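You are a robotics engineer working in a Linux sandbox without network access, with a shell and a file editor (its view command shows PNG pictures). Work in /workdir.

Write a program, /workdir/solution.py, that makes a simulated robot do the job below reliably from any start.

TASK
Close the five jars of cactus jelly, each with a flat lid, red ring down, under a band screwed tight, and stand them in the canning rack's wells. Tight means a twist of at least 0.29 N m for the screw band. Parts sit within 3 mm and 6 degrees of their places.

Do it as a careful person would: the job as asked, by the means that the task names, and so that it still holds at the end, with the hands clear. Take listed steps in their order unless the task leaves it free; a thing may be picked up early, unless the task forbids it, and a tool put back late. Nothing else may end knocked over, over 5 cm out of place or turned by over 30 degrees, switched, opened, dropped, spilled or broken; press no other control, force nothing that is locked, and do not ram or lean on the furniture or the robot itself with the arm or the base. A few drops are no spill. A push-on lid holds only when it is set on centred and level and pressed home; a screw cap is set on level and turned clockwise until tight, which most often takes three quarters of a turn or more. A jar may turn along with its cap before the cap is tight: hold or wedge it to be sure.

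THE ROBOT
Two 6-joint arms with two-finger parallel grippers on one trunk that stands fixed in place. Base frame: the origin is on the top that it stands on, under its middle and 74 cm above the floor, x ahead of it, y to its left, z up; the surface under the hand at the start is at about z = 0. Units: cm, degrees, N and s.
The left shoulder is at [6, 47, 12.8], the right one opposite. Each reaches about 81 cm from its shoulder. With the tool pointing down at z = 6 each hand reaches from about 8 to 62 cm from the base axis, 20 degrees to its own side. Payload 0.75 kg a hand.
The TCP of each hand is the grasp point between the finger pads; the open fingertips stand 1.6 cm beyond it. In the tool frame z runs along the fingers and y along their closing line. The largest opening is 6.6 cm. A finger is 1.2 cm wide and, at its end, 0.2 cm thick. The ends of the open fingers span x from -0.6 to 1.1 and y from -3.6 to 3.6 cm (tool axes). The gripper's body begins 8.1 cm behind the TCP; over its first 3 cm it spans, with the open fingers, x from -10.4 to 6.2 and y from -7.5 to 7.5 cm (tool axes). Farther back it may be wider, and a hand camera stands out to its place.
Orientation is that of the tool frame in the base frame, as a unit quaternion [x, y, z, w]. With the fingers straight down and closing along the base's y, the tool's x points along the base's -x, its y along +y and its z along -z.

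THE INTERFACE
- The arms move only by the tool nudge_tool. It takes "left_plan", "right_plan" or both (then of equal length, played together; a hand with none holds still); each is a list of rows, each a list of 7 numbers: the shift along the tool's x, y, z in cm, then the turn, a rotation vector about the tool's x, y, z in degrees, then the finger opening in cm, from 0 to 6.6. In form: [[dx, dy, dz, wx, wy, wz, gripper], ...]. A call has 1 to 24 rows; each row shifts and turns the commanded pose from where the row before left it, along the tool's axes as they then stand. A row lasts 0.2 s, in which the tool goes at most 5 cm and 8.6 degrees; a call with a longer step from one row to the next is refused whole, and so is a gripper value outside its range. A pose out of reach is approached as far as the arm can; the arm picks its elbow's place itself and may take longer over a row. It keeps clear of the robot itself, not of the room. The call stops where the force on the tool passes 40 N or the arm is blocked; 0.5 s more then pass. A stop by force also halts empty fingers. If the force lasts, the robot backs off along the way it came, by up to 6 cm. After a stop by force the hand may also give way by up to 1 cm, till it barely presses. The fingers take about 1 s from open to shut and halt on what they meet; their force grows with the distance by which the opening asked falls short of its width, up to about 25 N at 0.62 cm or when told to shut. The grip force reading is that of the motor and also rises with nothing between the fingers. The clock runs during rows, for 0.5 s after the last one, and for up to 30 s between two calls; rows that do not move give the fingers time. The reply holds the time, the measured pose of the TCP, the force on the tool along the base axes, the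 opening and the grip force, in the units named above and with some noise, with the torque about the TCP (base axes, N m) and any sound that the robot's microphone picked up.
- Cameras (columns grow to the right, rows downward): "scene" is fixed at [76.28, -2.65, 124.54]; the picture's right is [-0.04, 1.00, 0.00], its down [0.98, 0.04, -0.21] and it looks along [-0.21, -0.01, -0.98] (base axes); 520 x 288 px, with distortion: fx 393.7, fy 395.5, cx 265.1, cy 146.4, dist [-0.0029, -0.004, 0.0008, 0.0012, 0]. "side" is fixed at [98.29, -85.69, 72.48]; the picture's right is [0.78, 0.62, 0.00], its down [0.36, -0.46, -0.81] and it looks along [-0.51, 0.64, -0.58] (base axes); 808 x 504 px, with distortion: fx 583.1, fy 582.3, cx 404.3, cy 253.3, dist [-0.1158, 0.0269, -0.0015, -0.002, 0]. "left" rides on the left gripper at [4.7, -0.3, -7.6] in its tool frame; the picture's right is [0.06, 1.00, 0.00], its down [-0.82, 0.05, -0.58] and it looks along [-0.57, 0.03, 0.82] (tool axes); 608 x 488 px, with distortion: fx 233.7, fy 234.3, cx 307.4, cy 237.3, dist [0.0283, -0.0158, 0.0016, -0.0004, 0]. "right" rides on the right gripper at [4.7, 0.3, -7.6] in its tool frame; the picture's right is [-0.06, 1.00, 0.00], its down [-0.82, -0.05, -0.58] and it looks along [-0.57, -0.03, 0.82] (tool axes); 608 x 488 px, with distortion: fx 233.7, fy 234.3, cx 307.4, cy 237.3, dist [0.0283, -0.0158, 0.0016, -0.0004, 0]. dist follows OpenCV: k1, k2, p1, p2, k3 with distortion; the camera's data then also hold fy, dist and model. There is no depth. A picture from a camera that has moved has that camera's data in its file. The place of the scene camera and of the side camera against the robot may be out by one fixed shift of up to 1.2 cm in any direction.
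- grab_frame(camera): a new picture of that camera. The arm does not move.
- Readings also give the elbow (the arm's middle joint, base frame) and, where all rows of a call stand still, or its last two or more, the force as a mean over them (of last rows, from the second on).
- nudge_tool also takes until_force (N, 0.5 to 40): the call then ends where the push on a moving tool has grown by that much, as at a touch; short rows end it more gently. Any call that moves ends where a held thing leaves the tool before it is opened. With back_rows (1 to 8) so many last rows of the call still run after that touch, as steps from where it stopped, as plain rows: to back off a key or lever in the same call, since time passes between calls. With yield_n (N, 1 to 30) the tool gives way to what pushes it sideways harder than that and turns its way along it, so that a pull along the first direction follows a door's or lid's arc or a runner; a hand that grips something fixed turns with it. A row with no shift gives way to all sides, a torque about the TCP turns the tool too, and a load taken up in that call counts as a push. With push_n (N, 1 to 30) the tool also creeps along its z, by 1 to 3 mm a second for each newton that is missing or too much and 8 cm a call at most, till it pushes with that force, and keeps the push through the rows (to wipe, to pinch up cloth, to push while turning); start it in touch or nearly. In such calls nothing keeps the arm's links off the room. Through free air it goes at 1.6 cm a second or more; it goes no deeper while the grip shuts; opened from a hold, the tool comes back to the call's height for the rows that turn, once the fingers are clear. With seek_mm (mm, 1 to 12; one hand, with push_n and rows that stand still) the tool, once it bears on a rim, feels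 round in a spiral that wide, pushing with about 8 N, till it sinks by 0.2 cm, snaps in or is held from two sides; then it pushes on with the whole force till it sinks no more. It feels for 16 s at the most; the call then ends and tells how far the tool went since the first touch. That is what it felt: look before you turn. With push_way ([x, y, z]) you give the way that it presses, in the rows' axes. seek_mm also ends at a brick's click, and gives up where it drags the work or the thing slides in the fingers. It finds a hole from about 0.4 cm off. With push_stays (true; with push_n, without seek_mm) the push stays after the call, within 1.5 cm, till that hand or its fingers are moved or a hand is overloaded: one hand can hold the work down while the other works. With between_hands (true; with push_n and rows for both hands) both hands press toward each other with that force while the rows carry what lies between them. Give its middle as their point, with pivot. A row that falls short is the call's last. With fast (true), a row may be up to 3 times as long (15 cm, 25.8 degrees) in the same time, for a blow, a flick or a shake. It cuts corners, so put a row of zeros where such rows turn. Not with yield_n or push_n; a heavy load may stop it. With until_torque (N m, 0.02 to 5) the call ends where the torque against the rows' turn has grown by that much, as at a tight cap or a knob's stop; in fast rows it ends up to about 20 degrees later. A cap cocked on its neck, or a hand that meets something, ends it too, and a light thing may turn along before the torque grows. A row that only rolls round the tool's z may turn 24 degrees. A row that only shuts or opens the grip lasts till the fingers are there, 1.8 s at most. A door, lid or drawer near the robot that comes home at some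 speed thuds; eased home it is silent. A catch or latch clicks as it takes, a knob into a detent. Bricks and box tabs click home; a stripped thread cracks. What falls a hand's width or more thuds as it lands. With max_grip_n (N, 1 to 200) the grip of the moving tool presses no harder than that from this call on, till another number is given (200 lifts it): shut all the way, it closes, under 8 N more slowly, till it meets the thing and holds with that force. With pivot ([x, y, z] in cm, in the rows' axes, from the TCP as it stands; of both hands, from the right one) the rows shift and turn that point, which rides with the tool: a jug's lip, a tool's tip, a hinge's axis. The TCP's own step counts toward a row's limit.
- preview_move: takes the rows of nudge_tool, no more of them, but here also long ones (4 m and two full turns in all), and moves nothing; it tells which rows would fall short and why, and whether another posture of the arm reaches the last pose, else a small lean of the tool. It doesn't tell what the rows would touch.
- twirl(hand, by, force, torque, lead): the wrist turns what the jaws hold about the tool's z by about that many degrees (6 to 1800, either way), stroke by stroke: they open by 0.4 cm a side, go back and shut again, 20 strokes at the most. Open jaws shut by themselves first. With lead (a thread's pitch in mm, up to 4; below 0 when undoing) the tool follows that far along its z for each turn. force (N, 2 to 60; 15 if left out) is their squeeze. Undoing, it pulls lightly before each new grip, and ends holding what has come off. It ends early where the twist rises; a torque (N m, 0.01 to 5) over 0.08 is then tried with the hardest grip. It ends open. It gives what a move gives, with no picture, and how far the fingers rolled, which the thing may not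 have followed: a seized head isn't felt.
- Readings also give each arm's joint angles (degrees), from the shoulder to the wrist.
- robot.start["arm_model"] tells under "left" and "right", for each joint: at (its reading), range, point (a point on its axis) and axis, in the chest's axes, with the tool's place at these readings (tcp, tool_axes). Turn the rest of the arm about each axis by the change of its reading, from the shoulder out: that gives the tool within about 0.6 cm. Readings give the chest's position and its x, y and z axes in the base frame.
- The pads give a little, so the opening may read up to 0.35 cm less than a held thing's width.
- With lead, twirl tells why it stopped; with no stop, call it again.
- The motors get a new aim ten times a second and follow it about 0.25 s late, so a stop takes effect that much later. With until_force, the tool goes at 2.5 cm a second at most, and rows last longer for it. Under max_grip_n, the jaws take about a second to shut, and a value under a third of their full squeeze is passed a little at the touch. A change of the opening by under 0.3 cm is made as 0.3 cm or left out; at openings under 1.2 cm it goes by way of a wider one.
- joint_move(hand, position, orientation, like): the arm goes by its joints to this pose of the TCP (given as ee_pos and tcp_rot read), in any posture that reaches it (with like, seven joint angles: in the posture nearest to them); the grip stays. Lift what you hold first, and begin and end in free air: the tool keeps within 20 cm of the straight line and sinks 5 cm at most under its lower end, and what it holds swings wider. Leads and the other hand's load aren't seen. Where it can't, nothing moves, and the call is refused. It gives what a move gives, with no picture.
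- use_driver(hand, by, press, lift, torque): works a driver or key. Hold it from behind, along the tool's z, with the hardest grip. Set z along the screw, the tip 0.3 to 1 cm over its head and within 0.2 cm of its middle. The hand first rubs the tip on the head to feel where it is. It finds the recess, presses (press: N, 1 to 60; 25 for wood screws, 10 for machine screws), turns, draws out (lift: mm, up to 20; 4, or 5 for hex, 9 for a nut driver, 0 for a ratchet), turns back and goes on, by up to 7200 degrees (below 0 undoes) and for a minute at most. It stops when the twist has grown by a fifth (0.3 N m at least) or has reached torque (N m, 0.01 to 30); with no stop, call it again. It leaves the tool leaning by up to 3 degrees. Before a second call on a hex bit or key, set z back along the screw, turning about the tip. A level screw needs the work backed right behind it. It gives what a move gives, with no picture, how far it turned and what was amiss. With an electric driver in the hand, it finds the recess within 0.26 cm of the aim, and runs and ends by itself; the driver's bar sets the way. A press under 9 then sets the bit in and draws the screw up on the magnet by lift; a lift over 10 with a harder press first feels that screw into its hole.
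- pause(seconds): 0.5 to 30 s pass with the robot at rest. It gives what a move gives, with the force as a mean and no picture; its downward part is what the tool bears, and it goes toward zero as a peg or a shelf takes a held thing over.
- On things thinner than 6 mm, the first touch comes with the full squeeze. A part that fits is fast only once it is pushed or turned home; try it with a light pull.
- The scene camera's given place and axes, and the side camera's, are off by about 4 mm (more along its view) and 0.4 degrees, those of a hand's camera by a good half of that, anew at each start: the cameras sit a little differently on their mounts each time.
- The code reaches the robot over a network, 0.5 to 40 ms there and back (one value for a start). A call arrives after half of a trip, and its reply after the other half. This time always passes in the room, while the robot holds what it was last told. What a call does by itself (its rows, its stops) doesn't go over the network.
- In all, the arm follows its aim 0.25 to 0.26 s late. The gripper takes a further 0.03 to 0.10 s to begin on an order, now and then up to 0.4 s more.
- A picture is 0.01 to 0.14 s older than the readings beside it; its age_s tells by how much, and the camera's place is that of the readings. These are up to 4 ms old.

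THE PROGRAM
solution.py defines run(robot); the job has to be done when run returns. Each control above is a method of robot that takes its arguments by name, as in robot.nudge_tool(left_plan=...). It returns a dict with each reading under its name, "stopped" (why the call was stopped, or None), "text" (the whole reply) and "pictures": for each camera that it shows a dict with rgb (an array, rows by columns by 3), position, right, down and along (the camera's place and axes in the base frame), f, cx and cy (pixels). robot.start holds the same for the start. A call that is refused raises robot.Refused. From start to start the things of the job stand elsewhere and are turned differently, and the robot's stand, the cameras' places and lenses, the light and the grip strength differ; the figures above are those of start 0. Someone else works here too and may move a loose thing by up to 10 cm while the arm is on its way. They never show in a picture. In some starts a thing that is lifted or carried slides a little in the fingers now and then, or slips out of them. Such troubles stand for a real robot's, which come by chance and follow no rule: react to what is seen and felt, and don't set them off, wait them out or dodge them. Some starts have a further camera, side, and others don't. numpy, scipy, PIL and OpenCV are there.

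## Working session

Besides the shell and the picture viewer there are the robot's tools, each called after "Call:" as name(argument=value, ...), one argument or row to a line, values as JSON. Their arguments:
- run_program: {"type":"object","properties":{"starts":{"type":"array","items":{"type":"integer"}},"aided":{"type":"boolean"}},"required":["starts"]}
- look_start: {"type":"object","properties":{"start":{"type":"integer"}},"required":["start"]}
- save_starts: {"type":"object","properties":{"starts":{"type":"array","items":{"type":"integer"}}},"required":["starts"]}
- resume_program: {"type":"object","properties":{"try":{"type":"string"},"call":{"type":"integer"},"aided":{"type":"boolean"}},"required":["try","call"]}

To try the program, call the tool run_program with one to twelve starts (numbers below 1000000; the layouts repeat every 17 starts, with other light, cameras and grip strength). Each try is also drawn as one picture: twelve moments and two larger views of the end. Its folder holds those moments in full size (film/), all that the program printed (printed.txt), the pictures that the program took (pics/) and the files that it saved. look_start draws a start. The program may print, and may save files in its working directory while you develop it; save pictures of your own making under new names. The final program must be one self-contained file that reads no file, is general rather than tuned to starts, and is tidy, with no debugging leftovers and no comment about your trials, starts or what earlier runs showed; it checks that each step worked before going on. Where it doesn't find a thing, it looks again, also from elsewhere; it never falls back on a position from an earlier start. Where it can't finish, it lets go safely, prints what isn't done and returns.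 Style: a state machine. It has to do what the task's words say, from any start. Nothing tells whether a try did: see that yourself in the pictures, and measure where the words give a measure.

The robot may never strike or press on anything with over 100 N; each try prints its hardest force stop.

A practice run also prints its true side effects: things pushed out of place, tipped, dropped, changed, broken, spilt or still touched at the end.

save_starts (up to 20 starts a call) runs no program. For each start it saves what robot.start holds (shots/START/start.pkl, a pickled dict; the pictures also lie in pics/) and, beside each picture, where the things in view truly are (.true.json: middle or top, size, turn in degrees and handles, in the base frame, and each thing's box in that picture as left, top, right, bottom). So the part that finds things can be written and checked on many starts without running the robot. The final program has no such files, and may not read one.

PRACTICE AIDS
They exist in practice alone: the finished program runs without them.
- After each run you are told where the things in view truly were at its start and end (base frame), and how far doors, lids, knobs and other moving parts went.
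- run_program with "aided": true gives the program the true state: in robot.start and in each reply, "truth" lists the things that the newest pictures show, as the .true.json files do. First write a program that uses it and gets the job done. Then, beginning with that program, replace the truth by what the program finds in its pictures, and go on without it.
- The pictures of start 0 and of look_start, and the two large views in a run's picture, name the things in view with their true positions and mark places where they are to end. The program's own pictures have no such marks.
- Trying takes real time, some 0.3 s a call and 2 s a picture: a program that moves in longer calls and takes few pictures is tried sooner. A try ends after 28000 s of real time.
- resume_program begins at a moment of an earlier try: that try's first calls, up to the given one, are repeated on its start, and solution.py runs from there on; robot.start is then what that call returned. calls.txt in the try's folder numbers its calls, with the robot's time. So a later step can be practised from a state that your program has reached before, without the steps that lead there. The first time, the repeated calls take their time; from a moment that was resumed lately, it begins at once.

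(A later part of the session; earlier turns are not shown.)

```bash
cd /workdir && wc -l src/*.py && cat src/f_job.py | sed -n 1,420p
```

```text
    96 src/a_base.py
   427 src/b_vision.py
   488 src/c_arm.py
   106 src/d_find.py
   166 src/e_room.py
  1204 src/f_job.py
    60 src/z_dev.py
  2547 total


# ---------------------------------------------------------------- the job

JAR_HEIGHT, CLOSED_HEIGHT = BULK["jar"][1], BULK["closed jar"][1]
LID_RISE = 0.19  # a seated lid's top above the rim
BAND_RISE = 1.3  # a band's top above the rim, when it is well round the lid and not yet on the thread
JAR_WEIGHT, LID_SQUEEZE, SWIVEL_SQUEEZE = 4.0, 9.0, 7.0  # N
KINDS = ("jar", "lid", "band")  # in the order in which they are put together
TIGHT, MOST_STROKES = 0.29, 12  # N m, and tries to reach it
MOST_TROUBLES, MOST_SETBACKS = 40, 8  # in all, and without any progress between them
# How far from its top a jar is gripped: standing open, standing closed, lying by the neck, lying by the body.
NECK_GRIP, BAND_GRIP, MOUTH_GRIP, BODY_GRIP = 0.75, 1.7, 1.7, 4.5
ROLL_BY, DRAW_BY = 2.5, 3.6  # a lying jar that has no room round it, and a rack that is out of reach
RAISED_PITCH = 42.0  # of a hand that has raised a lying jar
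ROOT_PITCHES, YAWS = (32.0, 44.0, 54.0, 62.0, 70.0, 75.0), (0, 10, -10, 20, -20, 30, -30)
# Views for calibration: ahead, aside, distance, pitch, roll and yaw.
VIEWS = [(-6, -6, 28, 0, 0, 0), (-4, 6, 26, 0, 60, 0), (0, 0, 24, 5, 130, 0), (0, -3, 24, 10, 60, 0), (8, 0, 26, 30, 0, 0),
         (0, -3, 24, 15, -60, 0), (-2, 2, 24, 5, -130, 0), (-3, -2, 22, 22, -55, 35), (-2, -3, 22, 28, 0, -30)]
# Where missing parts are looked for, from the middle of the mat or the board: ahead, and outward.
SEARCH = [(-3, 0), (-22, 14), (-24, -3), (-6, 20), (10, 20), (8, -9), (8, 9), (-12, -9), (0, -22), (-12, -24)]


class Grip:
    """Where a point of the tool goes, counted from the top of a part, and how the tool is turned.

    Its stops are the places that it passes there: how far ahead, and how far up."""

    def __init__(self, point, offset, r, stops=((0.0, 0.0), (0.0, 3.0)), up=UP):
        self.point, self.offset, self.r = point, offset, r
        self.ahead = unit(cross(r[:, 1], up))
        self.stops = [offset + ahead * self.ahead + rise * up for ahead, rise in stops]


def lid_grips(yaw, normal, height):
    """A lid is wider than the fingertips open, so they come down beyond its middle and draw back round it."""
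    for off, pitch in itertools.product((0, 20, -20, 40, -40), (40, 32, 46, 22)):
        tilt = swing(UP, normal)
        r = tilt @ attitude(yaw + off, pitch)
        depth = np.clip(height - 3.3 * abs(r[2, 1]) + 0.05, 0.3, 1.25)
        beyond_middle = max((depth - 0.1) * np.tan((pitch + 11.3) * RADIAN) + 0.15, 0.8 + 0.55 * (depth - 0.3))
        yield Grip(HEEL, tilt @ (beyond_middle * heading(yaw + off) - depth * UP), r, ((0.0, 0.0), (1.7, 0.0), (1.7, 3.0)))


def band_grips(yaw, normal):
    """A band is pinched by its wall."""
    for off, pitch, side in itertools.product((0, 25, -25, 50, -50), (15, 3, 27), (1, -1)):
        r = swing(UP, normal) @ attitude(yaw + off, pitch)
        yield Grip(PAD, -side * 3.25 * r[:, 1] - (0.55 - 0.5 * np.sin(pitch * RADIAN)) * normal, r)


def neck_grips(yaw, pitch):
    return [Grip(WAIST, -NECK_GRIP * UP, attitude(yaw + off, pitch), ((0.0, 0.0), (0.0, 3.2))) for off in YAWS]


def mouth_grips(jar):
    """The fingers come down before the mouth of a lying jar, as low as they can, and slide onto the neck."""
    for bank, pitch in itertools.product((0, 3, -3, 7, -7, 13, -13, 19, -19), (8, 0, 16)):
        r = turn(jar.normal, bank) @ attitude(bearing(jar.normal), pitch)
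        low = min(3.3 * abs(r[2, 1]) - 0.7, 0.0)
        yield Grip(WAIST, -MOUTH_GRIP * jar.normal, r, ((2.1, 4.2), (2.1, 1.9), (2.1, low), (0.0, low), (0.0, 0.0)))


def raisings(jar, grip, goal, last_yaw):
    """Ways to stand a lying jar up, as places of its neck and attitudes: round its foot, off the table, and round to a goal."""
    yaw, across, swivel = bearing(jar.normal), grip.r[:, 1], angle_between(grip.r[:, 2], -jar.normal) - RAISED_PITCH
    edge, nearest = jar.foot + 0.6 * jar.normal + 3.39 * cross(across, jar.normal), wrap(last_yaw - yaw)
    arc = [edge + turn(across, -swivel * k / 3) @ (jar.centre + grip.offset - edge) for k in (1, 2, 3)]
    for by, share in itertools.product((nearest, nearest - np.copysign(360, nearest)), (0, 0.2, 0.4)):
        places = [at_height(arc[-1], jar.centre[2] + 7.6), *np.linspace(at_height(arc[-1], goal[2]), goal, 4)]
        turns = [attitude(yaw + by * part, RAISED_PITCH) for part in np.linspace(share, 1, 5)]
        yield [(at, grip.r) for at in arc] + list(zip(places, turns))


def body_grips(jar):
    """The fingers come down behind the foot of a lying jar and slide along its body as low as they can.

    Their leading edges lean over the jar, and so roll it into the middle."""
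    for bank, pitch in itertools.product((0, 4, -4, 8, -8, 13, -13), (-10, -3, 5)):
        r, up = (turn(jar.normal, bank) @ v for v in (attitude(bearing(jar.normal), pitch), UP))
        tips = (box((TIP_FRONT, TIP_BACK), (-3.4, 3.4), (TIP_Z, TIP_Z), 7) - BLADE) @ r.T
        low, end = (0.25 - BULK["jar"][0] - tips[:, 2].min()) / up[2], BODY_GRIP - BULK[jar.kind][1] - 2.0 - (tips @ jar.normal).max()
        stops = ((end, 6.6), (end, 2.6), (end, low), (0.45 * end, low), (0.0, low), (0.0, low / 3))
        yield Grip(BLADE, -BODY_GRIP * jar.normal, r, stops, up)


def rolling_pushes(jar, way, yaw):
    """The shut fingertips come down beside a lying jar, above its axis, and roll it this way."""
    for along, off, pitch in itertools.product((0, 2, -2, 3.5, -3.5), (0, 45, -45, 90, -90), (8, 25)):
        grip = Grip(PAD, jar.middle - jar.centre + along * jar.normal + 1.2 * UP, attitude(yaw + off, pitch))
        grip.stops = [grip.offset + aside * way + up * UP for aside, up in ((-4.9, 4.0), (-4.9, 0.0), (ROLL_BY - 3.6, 0.0), (-2.5, 4.0))]
        yield grip


def root_grips(yaw, pitch, up=UP, stops=((0.0, 0.0), (0.0, 4.6))):
    """A closed jar is wider than the fingertips open, so they come down beyond it and their roots take its band."""
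    return [Grip(ROOT, -BAND_GRIP * up, swing(UP, up) @ attitude(yaw + off, pitch), stops, up) for off in YAWS]


def ring_hooks(way, yaw):
    """The shut fingertips dip into a ring of the rack and draw it this way."""
    for pitch, off in itertools.product((20, 32, 44), (0, 30, -30)):
        grip = Grip(PAD - 1.4 * UP, 0 * UP, attitude(yaw + off, pitch))
        grip.stops = [ahead * way + up * UP for ahead, up in ((1, 5), (1, 0), (DRAW_BY + 3.8, 0), (DRAW_BY + 2, 0), (DRAW_BY + 2, 5))]
        yield grip


def crowding(gap):
    """The cost of having no more room than this."""
    return np.exp(-1.5 * np.maximum(gap, -5.0))


def cost(moves):
    return sum(move[0] for move in moves)


def twist_of(readings):
    """The twist that a band has taken, by the greatest of these readings."""
    return sum(sorted(readings)[-4:]) / 4


def levelled(r, held):
    """The tool's axes, turned so that what it holds is level."""
    return swing(r @ held.normal, UP) @ r


def seen_well(part, quality=0.4):
    return part.quality > quality and part.shown > 0.3


class Work(Part):
    """The jar that is being closed: the kind of part that is uppermost on it, and how far its band has been turned."""
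    lost = False  # DEV

    def __init__(self, centre):
        super().__init__("jar", centre)
        self.top, self.strokes, self.twists = "jar", 0, []
        self.tight = self.lost = self.wedged = False

    @property
    def closed(self):
        return Part("closed jar", self.centre + (CLOSED_HEIGHT - JAR_HEIGHT) * self.normal, self.normal)


class Job:
    """The states of the job. Each does one step, checks it, and gives the state that comes next."""

    def __init__(self, robot):
        self.link, self.room = Link(robot), Room()
        self.arms = self.left, self.right = [Arm(self.link, hand, self.room) for hand in ("left", "right")]
        self.room.fit(Shot(robot.start["pictures"]["scene"]), [arm.shoulder for arm in self.arms])
        self.busy = self.left  # the arm that worked last
        self.station = None  # the spot of the mat where the jars are closed
        self.work = None
        self.stowed = {}  # the closed jars, by their wells
        self.tried = []  # the ways to the rack that have been begun with the jar in work
        self.feel = Feel()
        self.troubles = self.setbacks = self.slack_bands = 0

    def run(self, state):
        while state:
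            checkpoint(self, state)  # DEV
            try:
                state = state()
            except Trouble as trouble:
                state = self.recover(trouble)

    @property
    def change(self):
        """A step that has failed is tried again from another side."""
        return (0, 0, 12, -12, 22, -22)[self.setbacks % 6]

    # ------------------------------------------------------------ looking

    def make_way_for(self, arm):
        """One arm works at a time; the other waits on its own side."""
        (self.left if arm is self.right else self.right).park()
        self.busy = arm
        return arm

    def scene(self):
        return Shot(self.link.call("grab_frame", camera="scene")["pictures"]["scene"])

    def domain(self, arm):
        """The fixture that an arm takes its parts from, and their kinds."""
        return (self.room.mat, ("lid", "band")) if arm is self.left else (self.room.board, ("jar",))

    def loose(self, kind):
        return [part for part in self.room.of_kind(kind) if part is not self.work]

    def missing(self, kind):
        """How many parts of a kind must be lying loose without being known."""
        used = self.work is not None and KINDS.index(kind) <= KINDS.index(self.work.top)
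        held = kind != "jar" and self.left.held is not None and self.left.held.kind == kind
        lying = len(self.loose("lying jar")) if kind == "jar" else 0
        return WELLS - len(self.stowed) - used - held - lying - len(self.loose(kind))

    def notice(self, shot, kinds):
        """Takes note of the loose parts that a picture shows near by. One too many is one that has been moved."""
        self.room.hide_card(shot)
        taken = [jar for jar in (self.work, *self.stowed.values()) if jar]
        found = [part for part in parts_in(shot, kinds, USUAL_TOP[kinds[0]] - 0.5) if part.shown > 0.55
                 and size(part.centre - shot.origin) < 40 and all(apart(part.centre, jar.centre) > 6 for jar in taken)
                 and (part.kind != "jar" or abs(part.foot[2] - self.room.floor(part.foot)) < 1.5)]
        new = [part for part in found if all(apart(part.centre, known.centre) > 3.5 for known in self.loose(part.kind))]
        for part in found:
            self.room.learn(part)
        for part in new:
            tell(self, "new", part)  # DEV
            unseen = [known for known in self.loose(part.kind) if known not in found and apart(known.centre, part.centre) < 12]
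            if unseen and self.missing(part.kind) < 0:
                self.room.forget(min(unseen, key=lambda known: apart(known.centre, part.centre)))
        if "jar" in kinds and self.missing("jar") > 0:
            for jar in self.lying_in(shot, "lying jar", taken):
                tell(self, "new", jar)  # DEV
                self.room.learn(jar)

    def lying_in(self, shot, kind, taken):
        shot = shot.copy()
        for jar in (*taken, *self.loose("jar")):
            shot.hide_ahead(jar.outline(), 3)
        return lying_jars_in(shot, kind, self.room.floor)

    def search(self, arm):
        """Looks over an arm's side of the top, from place after place, till all its parts are known."""
        fixture, kinds = self.domain(arm)
        for ahead, outward in SEARCH:
            if max(map(self.missing, kinds)) > 0:
                place = fixture.world([ahead, outward * np.sign(arm.shoulder[1]), USUAL_TOP[kinds[0]] - 1])
                if shot := self.make_way_for(arm).try_view(place, 22, 10 if ahead > -20 else -4, yaw=self.change):
                    self.notice(shot, kinds)

    def calibrate(self, arm):
        """Learns the errors of an arm's readings, and where its parts are. Gives the rack's turn."""
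        room, (fixture, kinds) = self.room, self.domain(arm)
        axes = turn(UP, arm.facing(fixture.origin))
        middle = at_height(arm.shoulder, USUAL_TOP[kinds[0]]) + min(apart(arm.shoulder, fixture.origin), 45) * axes[:, 0]
        shots = [arm.view(middle + axes @ [ahead, aside, 0], *pose, study_fingers=True) for ahead, aside, *pose in VIEWS]
        for shot in shots:
            room.hide_card(shot)
        adjust(arm, shots, kinds)
        rack = room.rack
        for distance, pitch in ((24, 25), (20, 46)):
            shot = arm.view(at_height(rack.origin, WELL_HEIGHT), distance, pitch)
            rack = find_rack(shot, rack, 4.0)
            for k, well in wells_in(shot, rack).items():
                arm.note(shot, ("well", k), wells_of(rack)[k] - rack.origin + room.rack.origin, well)
        places = arm.model.calibrate()
        wells = {key[1]: at for key, at in places.items() if key[0] == "well"}
        if len(wells) < 3:
            raise Trouble("the rack's wells are not seen")
        log("calibrated", arm.hand, len(arm.model.sightings), arm.model.error, arm.model.fitness, len(wells), rack.yaw)  # DEV
        arm.park()
        for key, at in places.items():
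            if key[0] in kinds:
                room.learn(Part(key[0], at))
        return rack_through(wells, np.ones(len(wells)), rack).yaw

    def examine(self, shot, part, reach=2.5):
        """Finds a part again in a picture from close by. Where it is gone, notes what is seen instead."""
        found = locate_tilted(shot, locate(shot, part.kind, part.centre, part.normal, reach, 0.6 * reach, 8.0))
        self.room.forget(part)
        tell(self, "examine", found)  # DEV
        if seen_well(found) and abs(found.centre[2] - part.centre[2]) < 1.8:
            if reach < 2 or kind_by_colour(shot, found.centre, found.normal) in (part.kind, None):
                return self.room.learn(found)
        self.notice(shot, ("jar",) if part.kind == "jar" else ("lid", "band"))
        raise Trouble(f"the {part.kind} is not where it was")

    def measure_hold(self, arm, shot):
        """Finds how a part sits in the fingers, where it may have slid or swivelled, and masks it in the picture."""
        (p, r), held, fits = shot.tool, arm.held, []
        guess = held.moved(p, r)
        searches = [partial(locate_held, shot, held, 0.6, 6), partial(locate_held, shot, held, 1.5, 36)]
        if held.kind in ("lid", "band"):
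            searches.insert(0, lambda: locate(shot, held.kind, guess.centre, guess.normal, 1.2, 0.8, 10.0).moved(-r.T @ p, r.T))
        for search in searches:
            found = search()
            log("hold", found.kind, "q %.2f %.2f" % (found.quality, found.shown), "moved", r @ (found.centre - held.centre), "%.1f" % angle_between(found.normal, held.normal), "w", arm.width, arm.read("finger_force"), "ahead/up", ((r @ (found.centre - HEEL)) @ np.array([cross(r[:, 1], UP), UP]).T), arm.touches(found))  # DEV
            unmoved = size(found.centre - held.centre) < 0.35 and angle_between(found.normal, held.normal) < 4
            fits += [found] if seen_well(found, 0.45 if arm.load else 0.22 if unmoved else 0.34) and arm.touches(found) else []
            if fits and fits[-1].quality > 0.45:
                break
        if fits:
            arm.held = max(fits, key=lambda fit: fit.quality - 0.07 * size(fit.centre - held.centre)
                           - 0.002 * angle_between(fit.normal, held.normal))
            tell(self, "hold", arm.held.moved(p, r))  # DEV
            shot.hide(arm.held.moved(p, r).outline(), 4)
        return bool(fits)

    def check_hold(self, arm):
        shot = arm.look()
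        if not (arm.gripping and (self.measure_hold(arm, shot) or arm.load)):
            raise Trouble(f"the {arm.held.kind} does not sit in the fingers as it should")
        return shot

    def top_in(self, shot, reach):
        """The top of the jar in work, if a picture shows it standing within this reach of its last place."""
        jar, others = self.work, [*self.stowed.values(), *self.loose("jar")]
        self.room.hide_card(shot)
        tops = [top for top in parts_in(shot, ("band",) if jar.tight else KINDS, jar.centre[2] + 0.4)
                if abs(top.centre[2] - jar.centre[2]) < 2.5 and apart(top.centre, jar.centre) < reach
                and all(apart(top.centre, other.centre) > 5 for other in others)]
        return min(tops, key=lambda top: apart(top.centre, jar.centre), default=None)

    def top_of_work(self, arm):
        """The part that is uppermost on the jar in work, and the picture that shows it."""
        jar = self.work
        for distance, pitch in ((15, 20), (26, 15)):
            shot = arm.view(jar.centre, distance, pitch, yaw=self.change)
            if top := self.top_in(shot, 12):
                log("work shows", top.kind, "off %.2f rise %.2f lean %.1f" % (apart(top.centre, jar.centre), top.centre[2] - jar.centre[2], top.lean))  # DEV
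                tell(self, "top", top)  # DEV
                return top, shot
        jar.lost = True
        raise Trouble("the jar in work is not seen")

    def place_work(self, at, lost=False):
        """Takes note of where the jar in work stands. An open one that is off the mat is to be fetched anew."""
        jar = self.work
        jar.centre, jar.normal, jar.lost = at_height(at, self.room.floor(at) + JAR_HEIGHT), UP, lost
        self.room.forget(jar)
        self.room.parts.append(jar)
        if jar.top == "jar" and not lost and self.room.mat.inside(at, MAT_SIZE) < 2.5:
            self.work = None

    # ------------------------------------------------------------ planning

    def room_for(self, arm, part, grip, spare=()):
        """How much room an arm has in a grip, and on the last bit of the way to it."""
        postures = [arm.posture(grip.point, part.centre + stop, grip.r) for stop in grip.stops]
        return min(-np.inf if q is None else min(arm.room_at(q, (part, *spare)), arm.ease(q)) for q in postures)

    def best_grip(self, arm, parts, grips, spare=(), enough=0.75 * BERTH):
        """The first of these parts and its grips that has enough room, or else the one with the most."""
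        tried = []
        for part in parts:
            for grip in grips(part):
                tried.append((self.room_for(arm, part, grip, spare), part, grip))
                if tried[-1][0] > enough:
                    return part, grip
        gap, part, grip = max(tried, key=lambda option: option[0], default=(-1, None, None))
        log("  ! little room", arm.hand, "%.2f" % gap)  # DEV
        if gap < -min(0.1 * self.setbacks, 0.4):
            raise Trouble(f"the {arm.hand} hand has no room to take the next part" if tried else "a part is missing")
        return part, grip

    def jar_in(self, well):
        return Part("closed jar", at_height(wells_of(self.room.rack)[well], RACK_FLOOR + CLOSED_HEIGHT))

    def waiting_jars(self):
        """The open jars in the order in which they are taken: those that crowd the rack go first."""
        return sorted(self.loose("jar"), key=lambda jar: apart(jar.centre, self.room.rack.origin))

    def gaps_round(self, jar):
        """By arm and pitch, the room in each grip on a closed jar: to the card, each well's jar and each waiting jar."""
        others, tables = [*map(self.jar_in, range(WELLS)), *self.waiting_jars()], {}
        for arm, pitch in itertools.product((self.left, self.right), ROOT_PITCHES):
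            table = [np.full(1 + len(others), -np.inf)]
            for grip in root_grips(arm.facing(jar.centre), pitch):
                postures = [arm.posture(grip.point, jar.centre + stop, grip.r) for stop in grip.stops]
                if all(q is not None for q in postures):
                    points = np.vstack([arm.bulk(q) for q in postures])
                    gaps = [self.room.card_distance(points) - 0.5, *(other.distance(points).min() + 0.3 for other in others)]
                    table.append(np.minimum(gaps, min(map(arm.ease, postures))))
            tables[arm, pitch] = np.array(table)
        return tables

    def plan(self, closed_jar=None, stands_in=None):
        """The least crowded way to fill the rack, as moves: the cost, the well, the arm and its pitch.

        A jar that neither arm can take all the way is handed over in a well that both reach."""
        free, waiting = set(range(WELLS)) - set(self.stowed), 1 + WELLS + np.arange(len(self.waiting_jars()))
        places = {well: self.gaps_round(self.jar_in(well)) for well in free}
        places["station"] = self.gaps_round(Part("closed jar", self.station + CLOSED_HEIGHT * UP))
        places["here"] = self.gaps_round(closed_jar) if closed_jar else places["station"]

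        @cache
        def move(source, well, filled):
            standing = [0, *(1 + k for k in (*self.stowed, *filled)), *waiting[len(filled):]]
            costs = {way: 0.15 + 0.3 * (way[1] / 70) ** 6 + 0.6 * (source == "here") * self.tried.count((well, *way))
                     + sum(crowding(places[end][way][:, standing].min(1).max()) for end in (source, well)) for way in places[well]}
            way = min(costs, key=costs.get)
            return 0.0 if source == "here" and well == stands_in else costs[way], well, *way

        def filling(well, filled):
            source = "station" if filled else "here"
            ways = [[move(source, well, filled)]] + [[move(source, via, filled), move(via, well, filled)] for via in free - filled - {well, stands_in if not filled else None}]
            return min(ways, key=cost)

        plan = min(([step for n, well in enumerate(order) for step in filling(well, frozenset(order[:n]))]
                    for order in itertools.permutations(free)), key=cost)
        log("plan", [("%.2f" % c, w, a.hand[0], int(p)) for c, w, a, p in plan])  # DEV
        return plan

    def room_to_deliver(self, arm, spot, pitch):
        jar = Part("jar", spot + JAR_HEIGHT * UP)
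        return max(self.room_for(arm, jar, grip, self.room.parts) for grip in neck_grips(arm.facing(spot), pitch)[:5])

    def station_cost(self, spot):
        if self.left.posture(PAD, spot + 17 * UP, attitude(self.left.facing(spot))) is None:
            return np.inf
        lids = sorted(apart(lid.centre, spot) for lid in self.loose("lid")) + [np.inf] * 2
        gaps = [2 * (lids[0] - 6.5), lids[1] - 10.5, max(self.room_to_deliver(self.right, spot, pitch) for pitch in (45, 50, 55))]
        return crowding(np.array(gaps)).sum() + 0.1 * len(self.bands_near(spot))

    def bands_near(self, spot):
        return [band for band in self.loose("band") if apart(band.centre, spot) < 8.5]

    def free_spot(self, arm):
        """The spot of an arm's mat or board with the most room round it."""
        fixture, extent, room, reach = (self.room.mat, MAT_SIZE, 11.0, 42) if arm is self.left else (self.room.board, BOARD_SIZE, 18.0, 48)
        spots = fixture.world(box(*np.outer(np.array(extent) / 2 - 4.6, [-1, 1]), (MAT_TOP, MAT_TOP)))
        others = [self.station, self.station + 2 * EY, self.room.rack.origin, *(part.middle for part in self.room.parts)]
        return max(spots, key=lambda spot: min(room, *(apart(spot, at) for at in others)) - 0.03 * abs(apart(spot, arm.shoulder) - reach))

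    def carrying_attitude(self, arm, place):
        """The tool's axes for setting down what it holds, from the side that has room; a jar may lean a little for reach."""
        held, options = arm.held, []
        level = levelled(arm.pose[1], held)
```

```bash
cd /workdir && sed -n 420,830p src/f_job.py
```

```text
        level = levelled(arm.pose[1], held)
        yaw, top = arm.facing(place) - bearing(cross(level[:, 1], UP)), Part(held.kind, place + BULK[held.kind][1] * UP)
        for lean, off in itertools.product((0, 3, 6) if arm.load else (0,), (*YAWS, 40, -40)):
            grip = Grip(held.centre, 0 * UP, turn(UP, yaw + off) @ turn(level[:, 1], -lean) @ level)
            with arm.unladen():
                options.append((min(self.room_for(arm, top, grip, [self.work]), 0.75 * BERTH) - 0.2 * lean, grip.r))
        return max(options, key=lambda option: option[0])[1]

    # ------------------------------------------------------------ getting ready

    def survey(self):
        for arm in (self.right, self.left):
            arm.park()
        self.room.fit(self.scene(), [arm.shoulder for arm in self.arms])
        yaws = [self.calibrate(arm) for arm in self.arms]
        if apart(self.room.rack_in(self.scene()).origin, self.room.rack.origin) > 1.0:
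            raise Trouble("the rack has been moved")
        self.room.rack = Spot(*self.room.rack.origin[:2], yaws[-1])
        log("rack", self.room.rack.origin, yaws)  # DEV
        for arm in (self.right, self.left):
            self.search(arm)
        return self.choose_station

    def choose_station(self):
        """The jars are closed near the corner of the mat that both hands reach; the mat keeps them from turning."""
        corner = np.array([3.8, 3.8, 0.0]) - np.array([*MAT_SIZE, 0.0]) / 2
        spots = [self.room.mat.world(corner + [x, y, MAT_TOP]) for x in (0, 1.5, 3.5, 6) for y in (0, 2)]
        self.station = min(spots, key=self.station_cost)
        log("station", self.station, len(self.room.parts))  # DEV
        return self.draw_rack if max(move[0] for move in self.plan()) > 1.0 else self.next_step

    def draw_rack(self):
        """Where a well is beyond the easy reach of both hands, the empty rack is drawn a little nearer."""
        room, rack = self.room, self.room.rack

        def drawn(ring):
            return Spot(*(rack.origin + DRAW_BY * unit(at_height(ring - rack.origin, 0)))[:2], rack.yaw)

        def cost_after(ring):
            room.rack = drawn(ring)
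            blocked = max(room.mat.inside(room.rack.origin, MAT_SIZE), room.board.inside(room.rack.origin, BOARD_SIZE)) > -RACK_RADIUS
            moves, room.rack = [(np.inf,)] if blocked else self.plan(), rack
            return cost(moves)

        ring = Part("well", min(wells_of(rack), key=cost_after))
        goal = drawn(ring.centre)
        hooks = [(arm, grip) for arm in self.arms for grip in ring_hooks(unit(goal.origin - rack.origin), arm.facing(ring.centre))]
        arm, grip = max(hooks, key=lambda hook: min(self.room_for(hook[0], ring, hook[1], [rack]), BERTH))
        self.make_way_for(arm).fingers(0.0)
        above, *sweep = ring.centre + grip.stops
        arm.travel(grip.point, above, grip.r, exact=0.2)
        for at, step in zip(sweep, (0.6, 0.25, 0.5, 0.8)):
            arm.put(grip.point, at, step=step)
            log("draw", arm.pose[0] + arm.pose[1] @ grip.point - at, arm.read("contact_force"))  # DEV
        arm.open()
        room.rack = find_rack(arm.view(at_height(goal.origin, WELL_HEIGHT), 26, 25), goal, 4.0)
        log("drawn", room.rack.origin - rack.origin, room.rack.yaw - rack.yaw, room.rack.origin)  # DEV
        if apart(room.rack.origin, goal.origin) > DRAW_BY / 2:
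            raise Trouble("the rack has not come along")
        return self.next_step

    def next_step(self):
        """Goes on with the jar in work, or else makes room for the next one and fetches it."""
        if self.work:
            return self.find_work if self.work.lost else self.inspect_closed_jar if self.work.tight else self.inspect_station
        if len(self.stowed) == WELLS:
            return self.finish
        for jar in sorted(self.loose("lying jar"), key=lambda jar: -jar.middle[1]):
            if not self.loose("jar") or jar.middle[1] > self.room.rack.origin[1] - RACK_RADIUS:
                return partial(self.stand_up, jar)
        if not self.loose("jar"):
            return self.look_for_jars
        if self.left.held and self.left.held.kind == "band":
            return self.put_aside
        for band in self.bands_near(self.station):
            if not self.left.held:
                return partial(self.take_band, band, self.put_aside)
        crowded = any(apart(lid.centre, self.station) < 14 for lid in self.loose("lid"))
        return self.take_lid if crowded and not self.left.held else self.take_jar

    def set_down(self, arm, spot):
        """Stands what an arm holds on a spot and takes the hand away. Gives the part as it then stands."""
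        def top(r):
            return spot - UP * ((np.vstack([arm.held.outline(), FINGER]) - arm.held.centre) @ r[2]).min()

        kind, r = arm.held.kind, self.carrying_attitude(arm, spot)
        arm.travel(arm.held.centre, top(r) + 3 * UP, r)
        if kind != "closed jar" and self.measure_hold(arm, arm.look()):
            r = self.carrying_attitude(arm, spot)
        arm.put(arm.held.centre, top(r) + 0.6 * UP, r, step=0.8, exact=0.2)
        arm.put(arm.held.centre, top(r) + (0.1 - 0.09 * arm.load) * UP, step=0.25, learn=False)
        self.leave(arm, spot)
        return Part(kind, spot + BULK[kind][1] * UP)

    def leave(self, arm, spot=None):
        """Lets go of what has been set down, and takes the fingers off it the way they came."""
        held, load, ahead = arm.held, arm.load, unit(cross(arm.aim[1][:, 1], UP))
        if load:
            arm.load = 0.0
            arm.shift(0.1 * UP, learn=False)
        arm.let_go(2.0 if held.kind == "band" else OPEN)
        if held.kind == "closed jar":
            arm.shift(0.2 * ahead + 0.2 * UP, step=0.3, exact=0.2)
        if held.kind == "lid":
            arm.shift(-min(0.4, arm.pose[0][2] + arm.pose[1][2] @ HEEL - self.room.floor(arm.pose[0])) * UP, step=0.3, learn=False)
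        arm.shift(1.5 * (ahead if held.kind == "lid" else UP), step=0.5, learn=False)
        arm.shift((3.8 if held.kind == "closed jar" else 3.2) * UP, step=0.9)
        if held.kind != "band" and arm.fingers(5.6, force=LID_SQUEEZE) > 5.9:
            arm.held, arm.load = held, load
            if load:
                arm.fingers(5.0)
            raise Trouble(f"the {held.kind} has stayed in the fingers")
        if load:
            self.place_work(spot)
            arm.open()

    def put_aside(self):
        self.room.learn(self.set_down(self.make_way_for(self.left), self.free_spot(self.left)))
        return self.next_step

    # ------------------------------------------------------------ the open jar

    def look_for_jars(self):
        self.search(self.right)
        if not self.loose("jar") and not self.loose("lying jar"):
            raise Trouble("no further jar is seen")
        return self.next_step

    def find_work(self):
        """The jar in work has fallen or has been moved. Looks where it was last, then over the whole top."""
        if self.left.held:
            return self.put_aside
        jar, kind = self.work, "lying closed jar" if self.work.strokes else "lying jar"
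        places = sorted([at_height(jar.centre, 4), *box((22, 62), (-54, 54), (4, 4), 20)], key=lambda place: apart(place, jar.centre))
        for arm in sorted(self.arms, key=lambda arm: arm is not self.busy):
            for place in [place for place in places if place is places[0] or 25 < apart(place, arm.shoulder) < 64]:
                shot = self.make_way_for(arm).try_view(place, 25, 8, yaw=self.change)
                if shot and (top := self.top_in(shot, np.inf)):
                    jar.top = top.kind
                    self.place_work(top.centre)
                    return self.next_step
                for lying in self.lying_in(shot, kind, [*self.stowed.values(), *self.loose("lying jar")]) if shot else ():
                    tell(self, "found", lying)  # DEV
                    self.room.forget(jar)
                    self.work = jar if jar.strokes else None
                    return partial(self.stand_up, self.room.learn(lying))
        raise Trouble("the jar in work is not found")

    def examine_lying(self, shot, jar, reach):
        found = locate_lying(shot, jar.kind, jar.middle, bearing(jar.normal), self.room.floor(jar.middle), reach)
        tell(self, "lying", found)  # DEV
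        self.room.forget(jar)
        if not seen_well(found, 0.33) or reach > 1 and mouth_shows(shot, found) < mouth_shows(shot, Part(jar.kind, found.foot, -found.normal)):
            raise Trouble("the lying jar is not where it was")
        return self.room.learn(found)

    def stand_up(self, jar):
        """The nearer hand takes a lying jar by its neck if that is bare and has room round it, or else by its body."""
        arm = min(self.arms, key=lambda arm: apart(arm.shoulder, jar.middle))
        if arm.held:
            return self.put_aside
        self.make_way_for(arm).open()
        jar = self.examine_lying(arm.view(jar.middle - 3 * heading(arm.facing(jar.middle)), 22, 3, yaw=self.change), jar, 2.0)
        if jar.kind == "lying jar" and any(self.room_for(arm, jar, grip) > 0 for grip in mouth_grips(jar)):
            return partial(self.raise_by_neck, arm, jar)
        if any(self.room_for(arm, jar, grip) > 0 for grip in body_grips(jar)):
            return partial(self.take_by_body, arm, jar)
        self.roll_clear(arm, jar)
        raise Trouble("the fingers had no room round the lying jar")

    def roll_clear(self, arm, jar):
        def room_after(way):
            rolled = jar.moved(ROLL_BY * way, np.eye(3))
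            return max(self.room_for(arm, rolled, grip, [jar]) for grip in body_grips(rolled))

        way = max(cross(UP, jar.normal), cross(jar.normal, UP), key=room_after)
        arm.fingers(0.0)
        grip = self.best_grip(arm, [jar], lambda jar: rolling_pushes(jar, way, arm.facing(jar.middle)))[1]
        above, *sweep = jar.centre + grip.stops
        arm.travel(PAD, above, grip.r, exact=0.2)
        for at, step in zip(sweep, (0.6, 0.15, 0.6)):
            arm.put(PAD, at, step=step)
        tell(self, "rolled", jar, True)  # DEV
        self.room.forget(jar)

    def raise_by_neck(self, arm, jar):
        """The jar is held lightly and swivels as its neck is raised. Then it is gripped and stood on the board or the mat."""
        grip = self.best_grip(arm, [jar], mouth_grips)[1]
        arm.travel(WAIST, jar.centre - 3.5 * jar.normal - 7.5 * grip.r[:, 2], grip.r, exact=0.15)
        jar = self.examine_lying(arm.look(), jar, 1.0)
        grip, spot = self.best_grip(arm, [jar], mouth_grips)[1], self.free_spot(arm) if arm is self.right else self.station
        above, *slide, neck = jar.centre + grip.stops + self.change / 60 * grip.r[:, 1]
        arm.put(WAIST, above, grip.r, step=1.0)
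        others = [other.outline()[:, 2].max() for other in self.room.of_kind("jar", "closed jar", "lying jar") if other is not jar]
        ways = raisings(jar, grip, at_height(spot, max([2.5, *others]) + JAR_HEIGHT + 0.5), arm.facing(spot))
        way = max(ways, key=lambda way: min(arm.room_along(WAIST, way, [jar]), 0.6))
        log("way", arm.room_along(WAIST, way, [jar]), [(at, round(bearing(r[:, 2]))) for at, r in way], to_vector(grip.r @ attitude(bearing(jar.normal)).T))  # DEV
        for at, exact in zip([*slide, neck], (0.06, 0.08, None, None)):
            arm.put(WAIST, at, step=0.35, exact=exact)
            log("at", arm.pose[0] + arm.pose[1] @ WAIST - at, arm.read("contact_force"), arm.q)  # DEV
        if arm.fingers(5.0, force=SWIVEL_SQUEEZE) < 5.8:
            raise Trouble("the fingers have missed the jar's neck")
        self.room.forget(jar)
        for at, r in way[:3]:
            arm.put(WAIST, at, r, step=0.4, spin_step=2.5, learn=False)
            log("w", arm.width, arm.read("finger_force"), arm.pose[0] + arm.pose[1] @ WAIST - at)  # DEV
        arm.fingers(4.5)
        arm.load = JAR_WEIGHT
        arm.put(WAIST, *way[3], step=0.4, spin_step=2.5, learn=False)
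        self.work = Work(way[3][0])
        arm.hold(Part("jar", way[3][0] + MOUTH_GRIP * UP), JAR_WEIGHT)
        self.check_hold(arm)
        for at, r in way[4:]:
            arm.put(WAIST, at, r, step=1.2, spin_step=5.0)
        self.set_down(arm, spot)
        return self.next_step

    def take_by_body(self, arm, jar):
        grip = self.best_grip(arm, [jar], body_grips)[1]
        log("grip", to_vector(attitude(bearing(jar.normal)).T @ grip.r), (grip.stops[0] - grip.offset) @ jar.normal, self.room_for(arm, jar, grip))  # DEV
        arm.travel(BLADE, jar.centre + grip.stops[0], grip.r, exact=0.12)
        jar = self.examine_lying(arm.look(), jar, 1.0)
        *behind, halfway, along, middle = jar.centre + grip.stops[1:] + self.change / 150 * grip.r[:, 1]
        for at, step in zip(behind, (0.7, 0.35)):
            arm.put(BLADE, at, step=step, exact=0.06)
        arm.put(BLADE, halfway, step=0.35, exact=0.12)
        foot = locate(arm.look(), "jar's foot", jar.foot, -jar.normal, 0.9, 0.6, 5.0)
        log("foot", (foot.centre - jar.foot) @ turn(UP, bearing(jar.normal)), foot.quality, foot.shown)  # DEV
        tell(self, "    ", jar)  # DEV
        if not seen_well(foot, 0.25):
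            arm.put(BLADE, behind[-1], step=0.5)
            raise Trouble("the fingers have pushed the lying jar along")
        for at in (along, middle):
            arm.put(BLADE, at, step=0.35)
        if arm.fingers(5.0) < 5.9:
            raise Trouble("the fingers have missed the lying jar")
        tell(self, "gripped", jar, True)  # DEV
        self.room.forget(jar)
        self.work = self.work or Work(jar.middle)
        arm.hold(Part("closed jar" if self.work.strokes else "jar", jar.centre, jar.normal), JAR_WEIGHT)
        arm.shift(3 * UP, step=0.6)
        return partial(self.bring_jar, arm)

    def upend(self, arm, spot):
        """Sets a jar that is held across the fingers on the edge of its foot, and lets it swivel upright round that edge."""
        def grips(_):
            for pitch, off in itertools.product((56, 62, 50), YAWS):
                grip = Grip(BLADE, -BODY_GRIP * UP, attitude(arm.facing(spot) + off, pitch))
                edge, slant = 3.0 * grip.ahead - height * UP, angle_between(grip.r @ held.normal, UP)
                arc = [edge + turn(grip.r[:, 1], slant * k / 3) @ (grip.offset - edge) for k in (3, 2, 1, 0)]
                grip.stops = [arc[0] + 2.5 * UP, *arc, arc[-1] + 3.3 * grip.r[:, 2], arc[-1] + 3.3 * grip.r[:, 2] + 7.5 * UP]
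                yield grip

        held, height = arm.held, BULK[arm.held.kind][1]
        jar = Part(held.kind, spot + height * UP)
        with arm.unladen():
            grip = self.best_grip(arm, [jar], grips)[1]
        above, *arc, beyond_it, clear = jar.centre + grip.stops
        arm.travel(BLADE, above, grip.r, exact=0.2)
        tell(self, "slanted", arm.carried, True)  # DEV
        arm.put(BLADE, arc[0] - 0.3 * UP, step=0.35, learn=False)
        arm.load = 0.0
        arm.fingers(5.0, force=SWIVEL_SQUEEZE)
        for at in arc[1:]:
            arm.put(BLADE, at - 0.2 * UP, step=0.3, learn=False)
            log("swivel", arm.pose[0] + arm.pose[1] @ BLADE - at, arm.read("contact_force"), arm.width, arm.read("finger_force"))  # DEV
            tell(self, "swivel", jar, True)  # DEV
        arm.let_go()
        self.place_work(spot)
        arm.put(BLADE, beyond_it, step=0.4, learn=False)
        arm.put(BLADE, clear, step=0.6)
        tell(self, "upright", jar, True)  # DEV

    def take_jar(self):
        arm = self.make_way_for(self.right)
        rooms = {pitch: min(self.room_to_deliver(arm, self.station, pitch), BERTH) for pitch in (45, 40, 50, 55, 60)}
        pitches = sorted(rooms, key=lambda pitch: -rooms[pitch])[:3]

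        def grips(jar):
            return [grip for pitch in pitches for grip in neck_grips(arm.facing(jar.centre) + self.change, pitch)]

        arm.open()
        jar = self.best_grip(arm, self.waiting_jars(), grips)[0]
        shot = arm.view(jar.centre, 18, 22, yaw=self.change)
        self.notice(shot, ("jar",))
        jar, grip = self.best_grip(arm, [self.examine(shot, self.room.at(jar))], grips)
        arm.travel(WAIST, jar.centre - 2 * grip.ahead + 4 * UP, grip.r, exact=0.15)
        jar = self.examine(arm.look(), jar, 1.2)
        arm.put(WAIST, jar.centre + 1.7 * UP, step=0.7, exact=0.06)
        arm.put(WAIST, jar.centre + 0.3 * UP, step=0.35, exact=0.1)
        arm.put(WAIST, jar.centre + grip.offset, step=0.3)
        log("at", arm.pose[0] + arm.pose[1] @ WAIST - jar.centre - grip.offset, arm.read("contact_force"))  # DEV
        if arm.fingers(5.0) < 5.8:
            raise Trouble("the fingers have missed the jar's neck")
        self.room.forget(jar)
        self.work = Work(jar.centre)
        arm.hold(Part("jar", jar.centre), JAR_WEIGHT)
        arm.shift(3 * UP, step=1.0)
        self.check_hold(arm)
        return partial(self.bring_jar, arm)

    def bring_jar(self, arm, back=False):
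        """Stands a jar on the station, or back on the board where the right hand can't take it there."""
        across = arm.held.normal[2] > -0.2
        back = arm is self.right and (back or across or self.work.strokes)
        spot = self.free_spot(arm) if back else self.station
        if across:
            self.upend(arm, spot)
        else:
            self.set_down(arm, spot)
        if not back and not self.work.strokes:
            self.setbacks = 0
        return self.next_step

    # ------------------------------------------------------------ closing it

    def inspect_station(self):
        """Sees how far the jar in work has got, and whether the last part sits right."""
        arm, jar = self.make_way_for(self.left), self.work
        if not arm.held:
            arm.open()
        top, shot = self.top_of_work(arm)
        off = apart(top.centre, jar.centre)
        if off > 3:
            self.place_work(top.centre)
            return self.next_step
        rise = top.centre[2] - jar.centre[2]
        if KINDS.index(top.kind) > KINDS.index(jar.top):
            self.setbacks = 0
        jar.top, held = top.kind, arm.held and arm.held.kind
        if top.kind == "jar":
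            rim = self.room.floor(top.centre) + JAR_HEIGHT
            jar.centre = top.centre if abs(top.centre[2] - rim) < 0.4 and top.lean < 3 else locate(
                shot, "jar", on_plane(shot, top.centre, rim), UP, 0.6, 0.3, 2.0).centre
            return {None: self.take_lid, "lid": self.set_lid}.get(held, self.put_aside)
        if top.kind == "lid":
            if rise < 0.3 and off < 0.8:
                jar.centre, off = at_height(top.centre, jar.centre[2]), 0.0
            if off < 0.3 and top.lean < 4:
                return {None: self.take_band, "band": self.set_band}.get(held, self.put_aside)
            return self.put_aside if held else partial(self.nudge_lid if off > 0.3 and self.setbacks < 3 else self.take_lid, top)
        if held:
            return self.put_aside
        bare = colour_shares(shot, top.centre, top.normal, [0.6, 1.4, 2.1])[0] > 0.15
        if not jar.strokes and (bare or top.lean > 6 or off > 0.8):
            return partial(self.take_band, top)
        jar.centre = at_height(top.centre, jar.centre[2])
        if rise > 0.75:
            jar.tight, jar.twists = False, []
        return self.inspect_closed_jar if jar.tight else partial(self.tighten, top)

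    def choose(self, kind, part, grips):
        """The given part, or else the loose one nearest to the station, and a grip on it."""
        self.make_way_for(self.left).open()
        if part is None and not self.loose(kind):
            self.search(self.left)
        parts = [part] if part else sorted(self.loose(kind), key=lambda part: apart(part.centre, self.station))
        return self.best_grip(self.left, parts, grips, self.under(part))

    def under(self, part):
        """The jar that a part lies on, if any."""
        return [self.work] if part and self.work and apart(part.centre, self.work.centre) < 4 else []

    def recheck(self, part, reach=2.5):
        """Looks at a lid or band from where the hand is. One that lies on the jar is not a loose part."""
        shot = self.left.look()
        if self.under(part):
            found = locate_tilted(shot, locate(shot, part.kind, part.centre, part.normal, 1.2, 0.8, 8.0))
            return found if seen_well(found) else part
        return self.examine(shot, part, reach)

    def take_lid(self, lid=None):
        def grips(lid):
            """A lid that lies askew on the jar is best taken along the way that it has strayed."""
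            normal, height = lid.normal if lid.lean > 4 else UP, max(lid.centre[2] - self.room.floor(lid.centre), 0.36)
            if self.under(lid):
                strayed = wrap(2 * (bearing(self.work.centre - lid.centre) - arm.facing(lid.centre))) / 2
                yield from itertools.islice(lid_grips(arm.facing(lid.centre) + strayed, normal, 0.8), 4)
            yield from lid_grips(arm.facing(lid.centre) + self.change, normal, 0.36 if self.under(lid) else height)

        arm = self.left
        lid, grip = self.choose("lid", lid, grips)
        arm.travel(HEEL, lid.centre + 3.2 * UP, grip.r)
        lid = self.recheck(lid)
        grip = self.best_grip(arm, [lid], grips, self.under(lid))[1]
        at, beyond_it = lid.centre + grip.offset, 1.7 * unit(cross(grip.r[:, 1], lid.normal))
        arm.put(HEEL, at + beyond_it + 1.6 * UP, grip.r, step=1.0, exact=0.1)
        arm.put(HEEL, at + beyond_it, step=0.5, exact=0.1)
        arm.put(HEEL, at, step=0.4)
        log("at", arm.pose[0] + arm.pose[1] @ HEEL - at, arm.read("contact_force"))  # DEV
        if not 6.0 < arm.fingers(5.6, force=LID_SQUEEZE) < 6.4:
            log("w", arm.width)  # DEV
            arm.open()
            arm.put(HEEL, at + beyond_it, step=0.4)
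            raise Trouble("the fingers have missed the lid")
        self.room.forget(lid)
        arm.hold(lid)
        arm.shift(3 * UP, step=1.0)
        if 1.2 < lid.centre[2] - self.room.floor(lid.centre) < 2.2:
            self.room.learn(Part("puck", lid.foot))
        self.check_hold(arm)
        return self.set_lid if self.work else self.next_step

    def nudge_lid(self, lid):
        """A lid that overhangs the rim is pushed toward the middle with the shut fingertips, till it drops into its seat."""
        def pushes(lid):
            for way, pitch in itertools.product((inward, -inward), (0, 10)):
                grip = Grip(PAD, jar.centre - lid.centre - 0.45 * UP, attitude(bearing(way), pitch - 10 * (way is not inward)))
                tips = box((TIP_FRONT, TIP_BACK), (0, 0), (TIP_Z, TIP_Z)) - PAD
                home, out = 3.4 + (tips @ grip.r.T @ inward).max(), apart(lid.centre, jar.centre) + 0.8
                grip.stops = [grip.offset - (home + off) * inward + up * UP for off, up in ((out, 3), (out, 0), (0, 0), (1, 0), (1, 4))]
```

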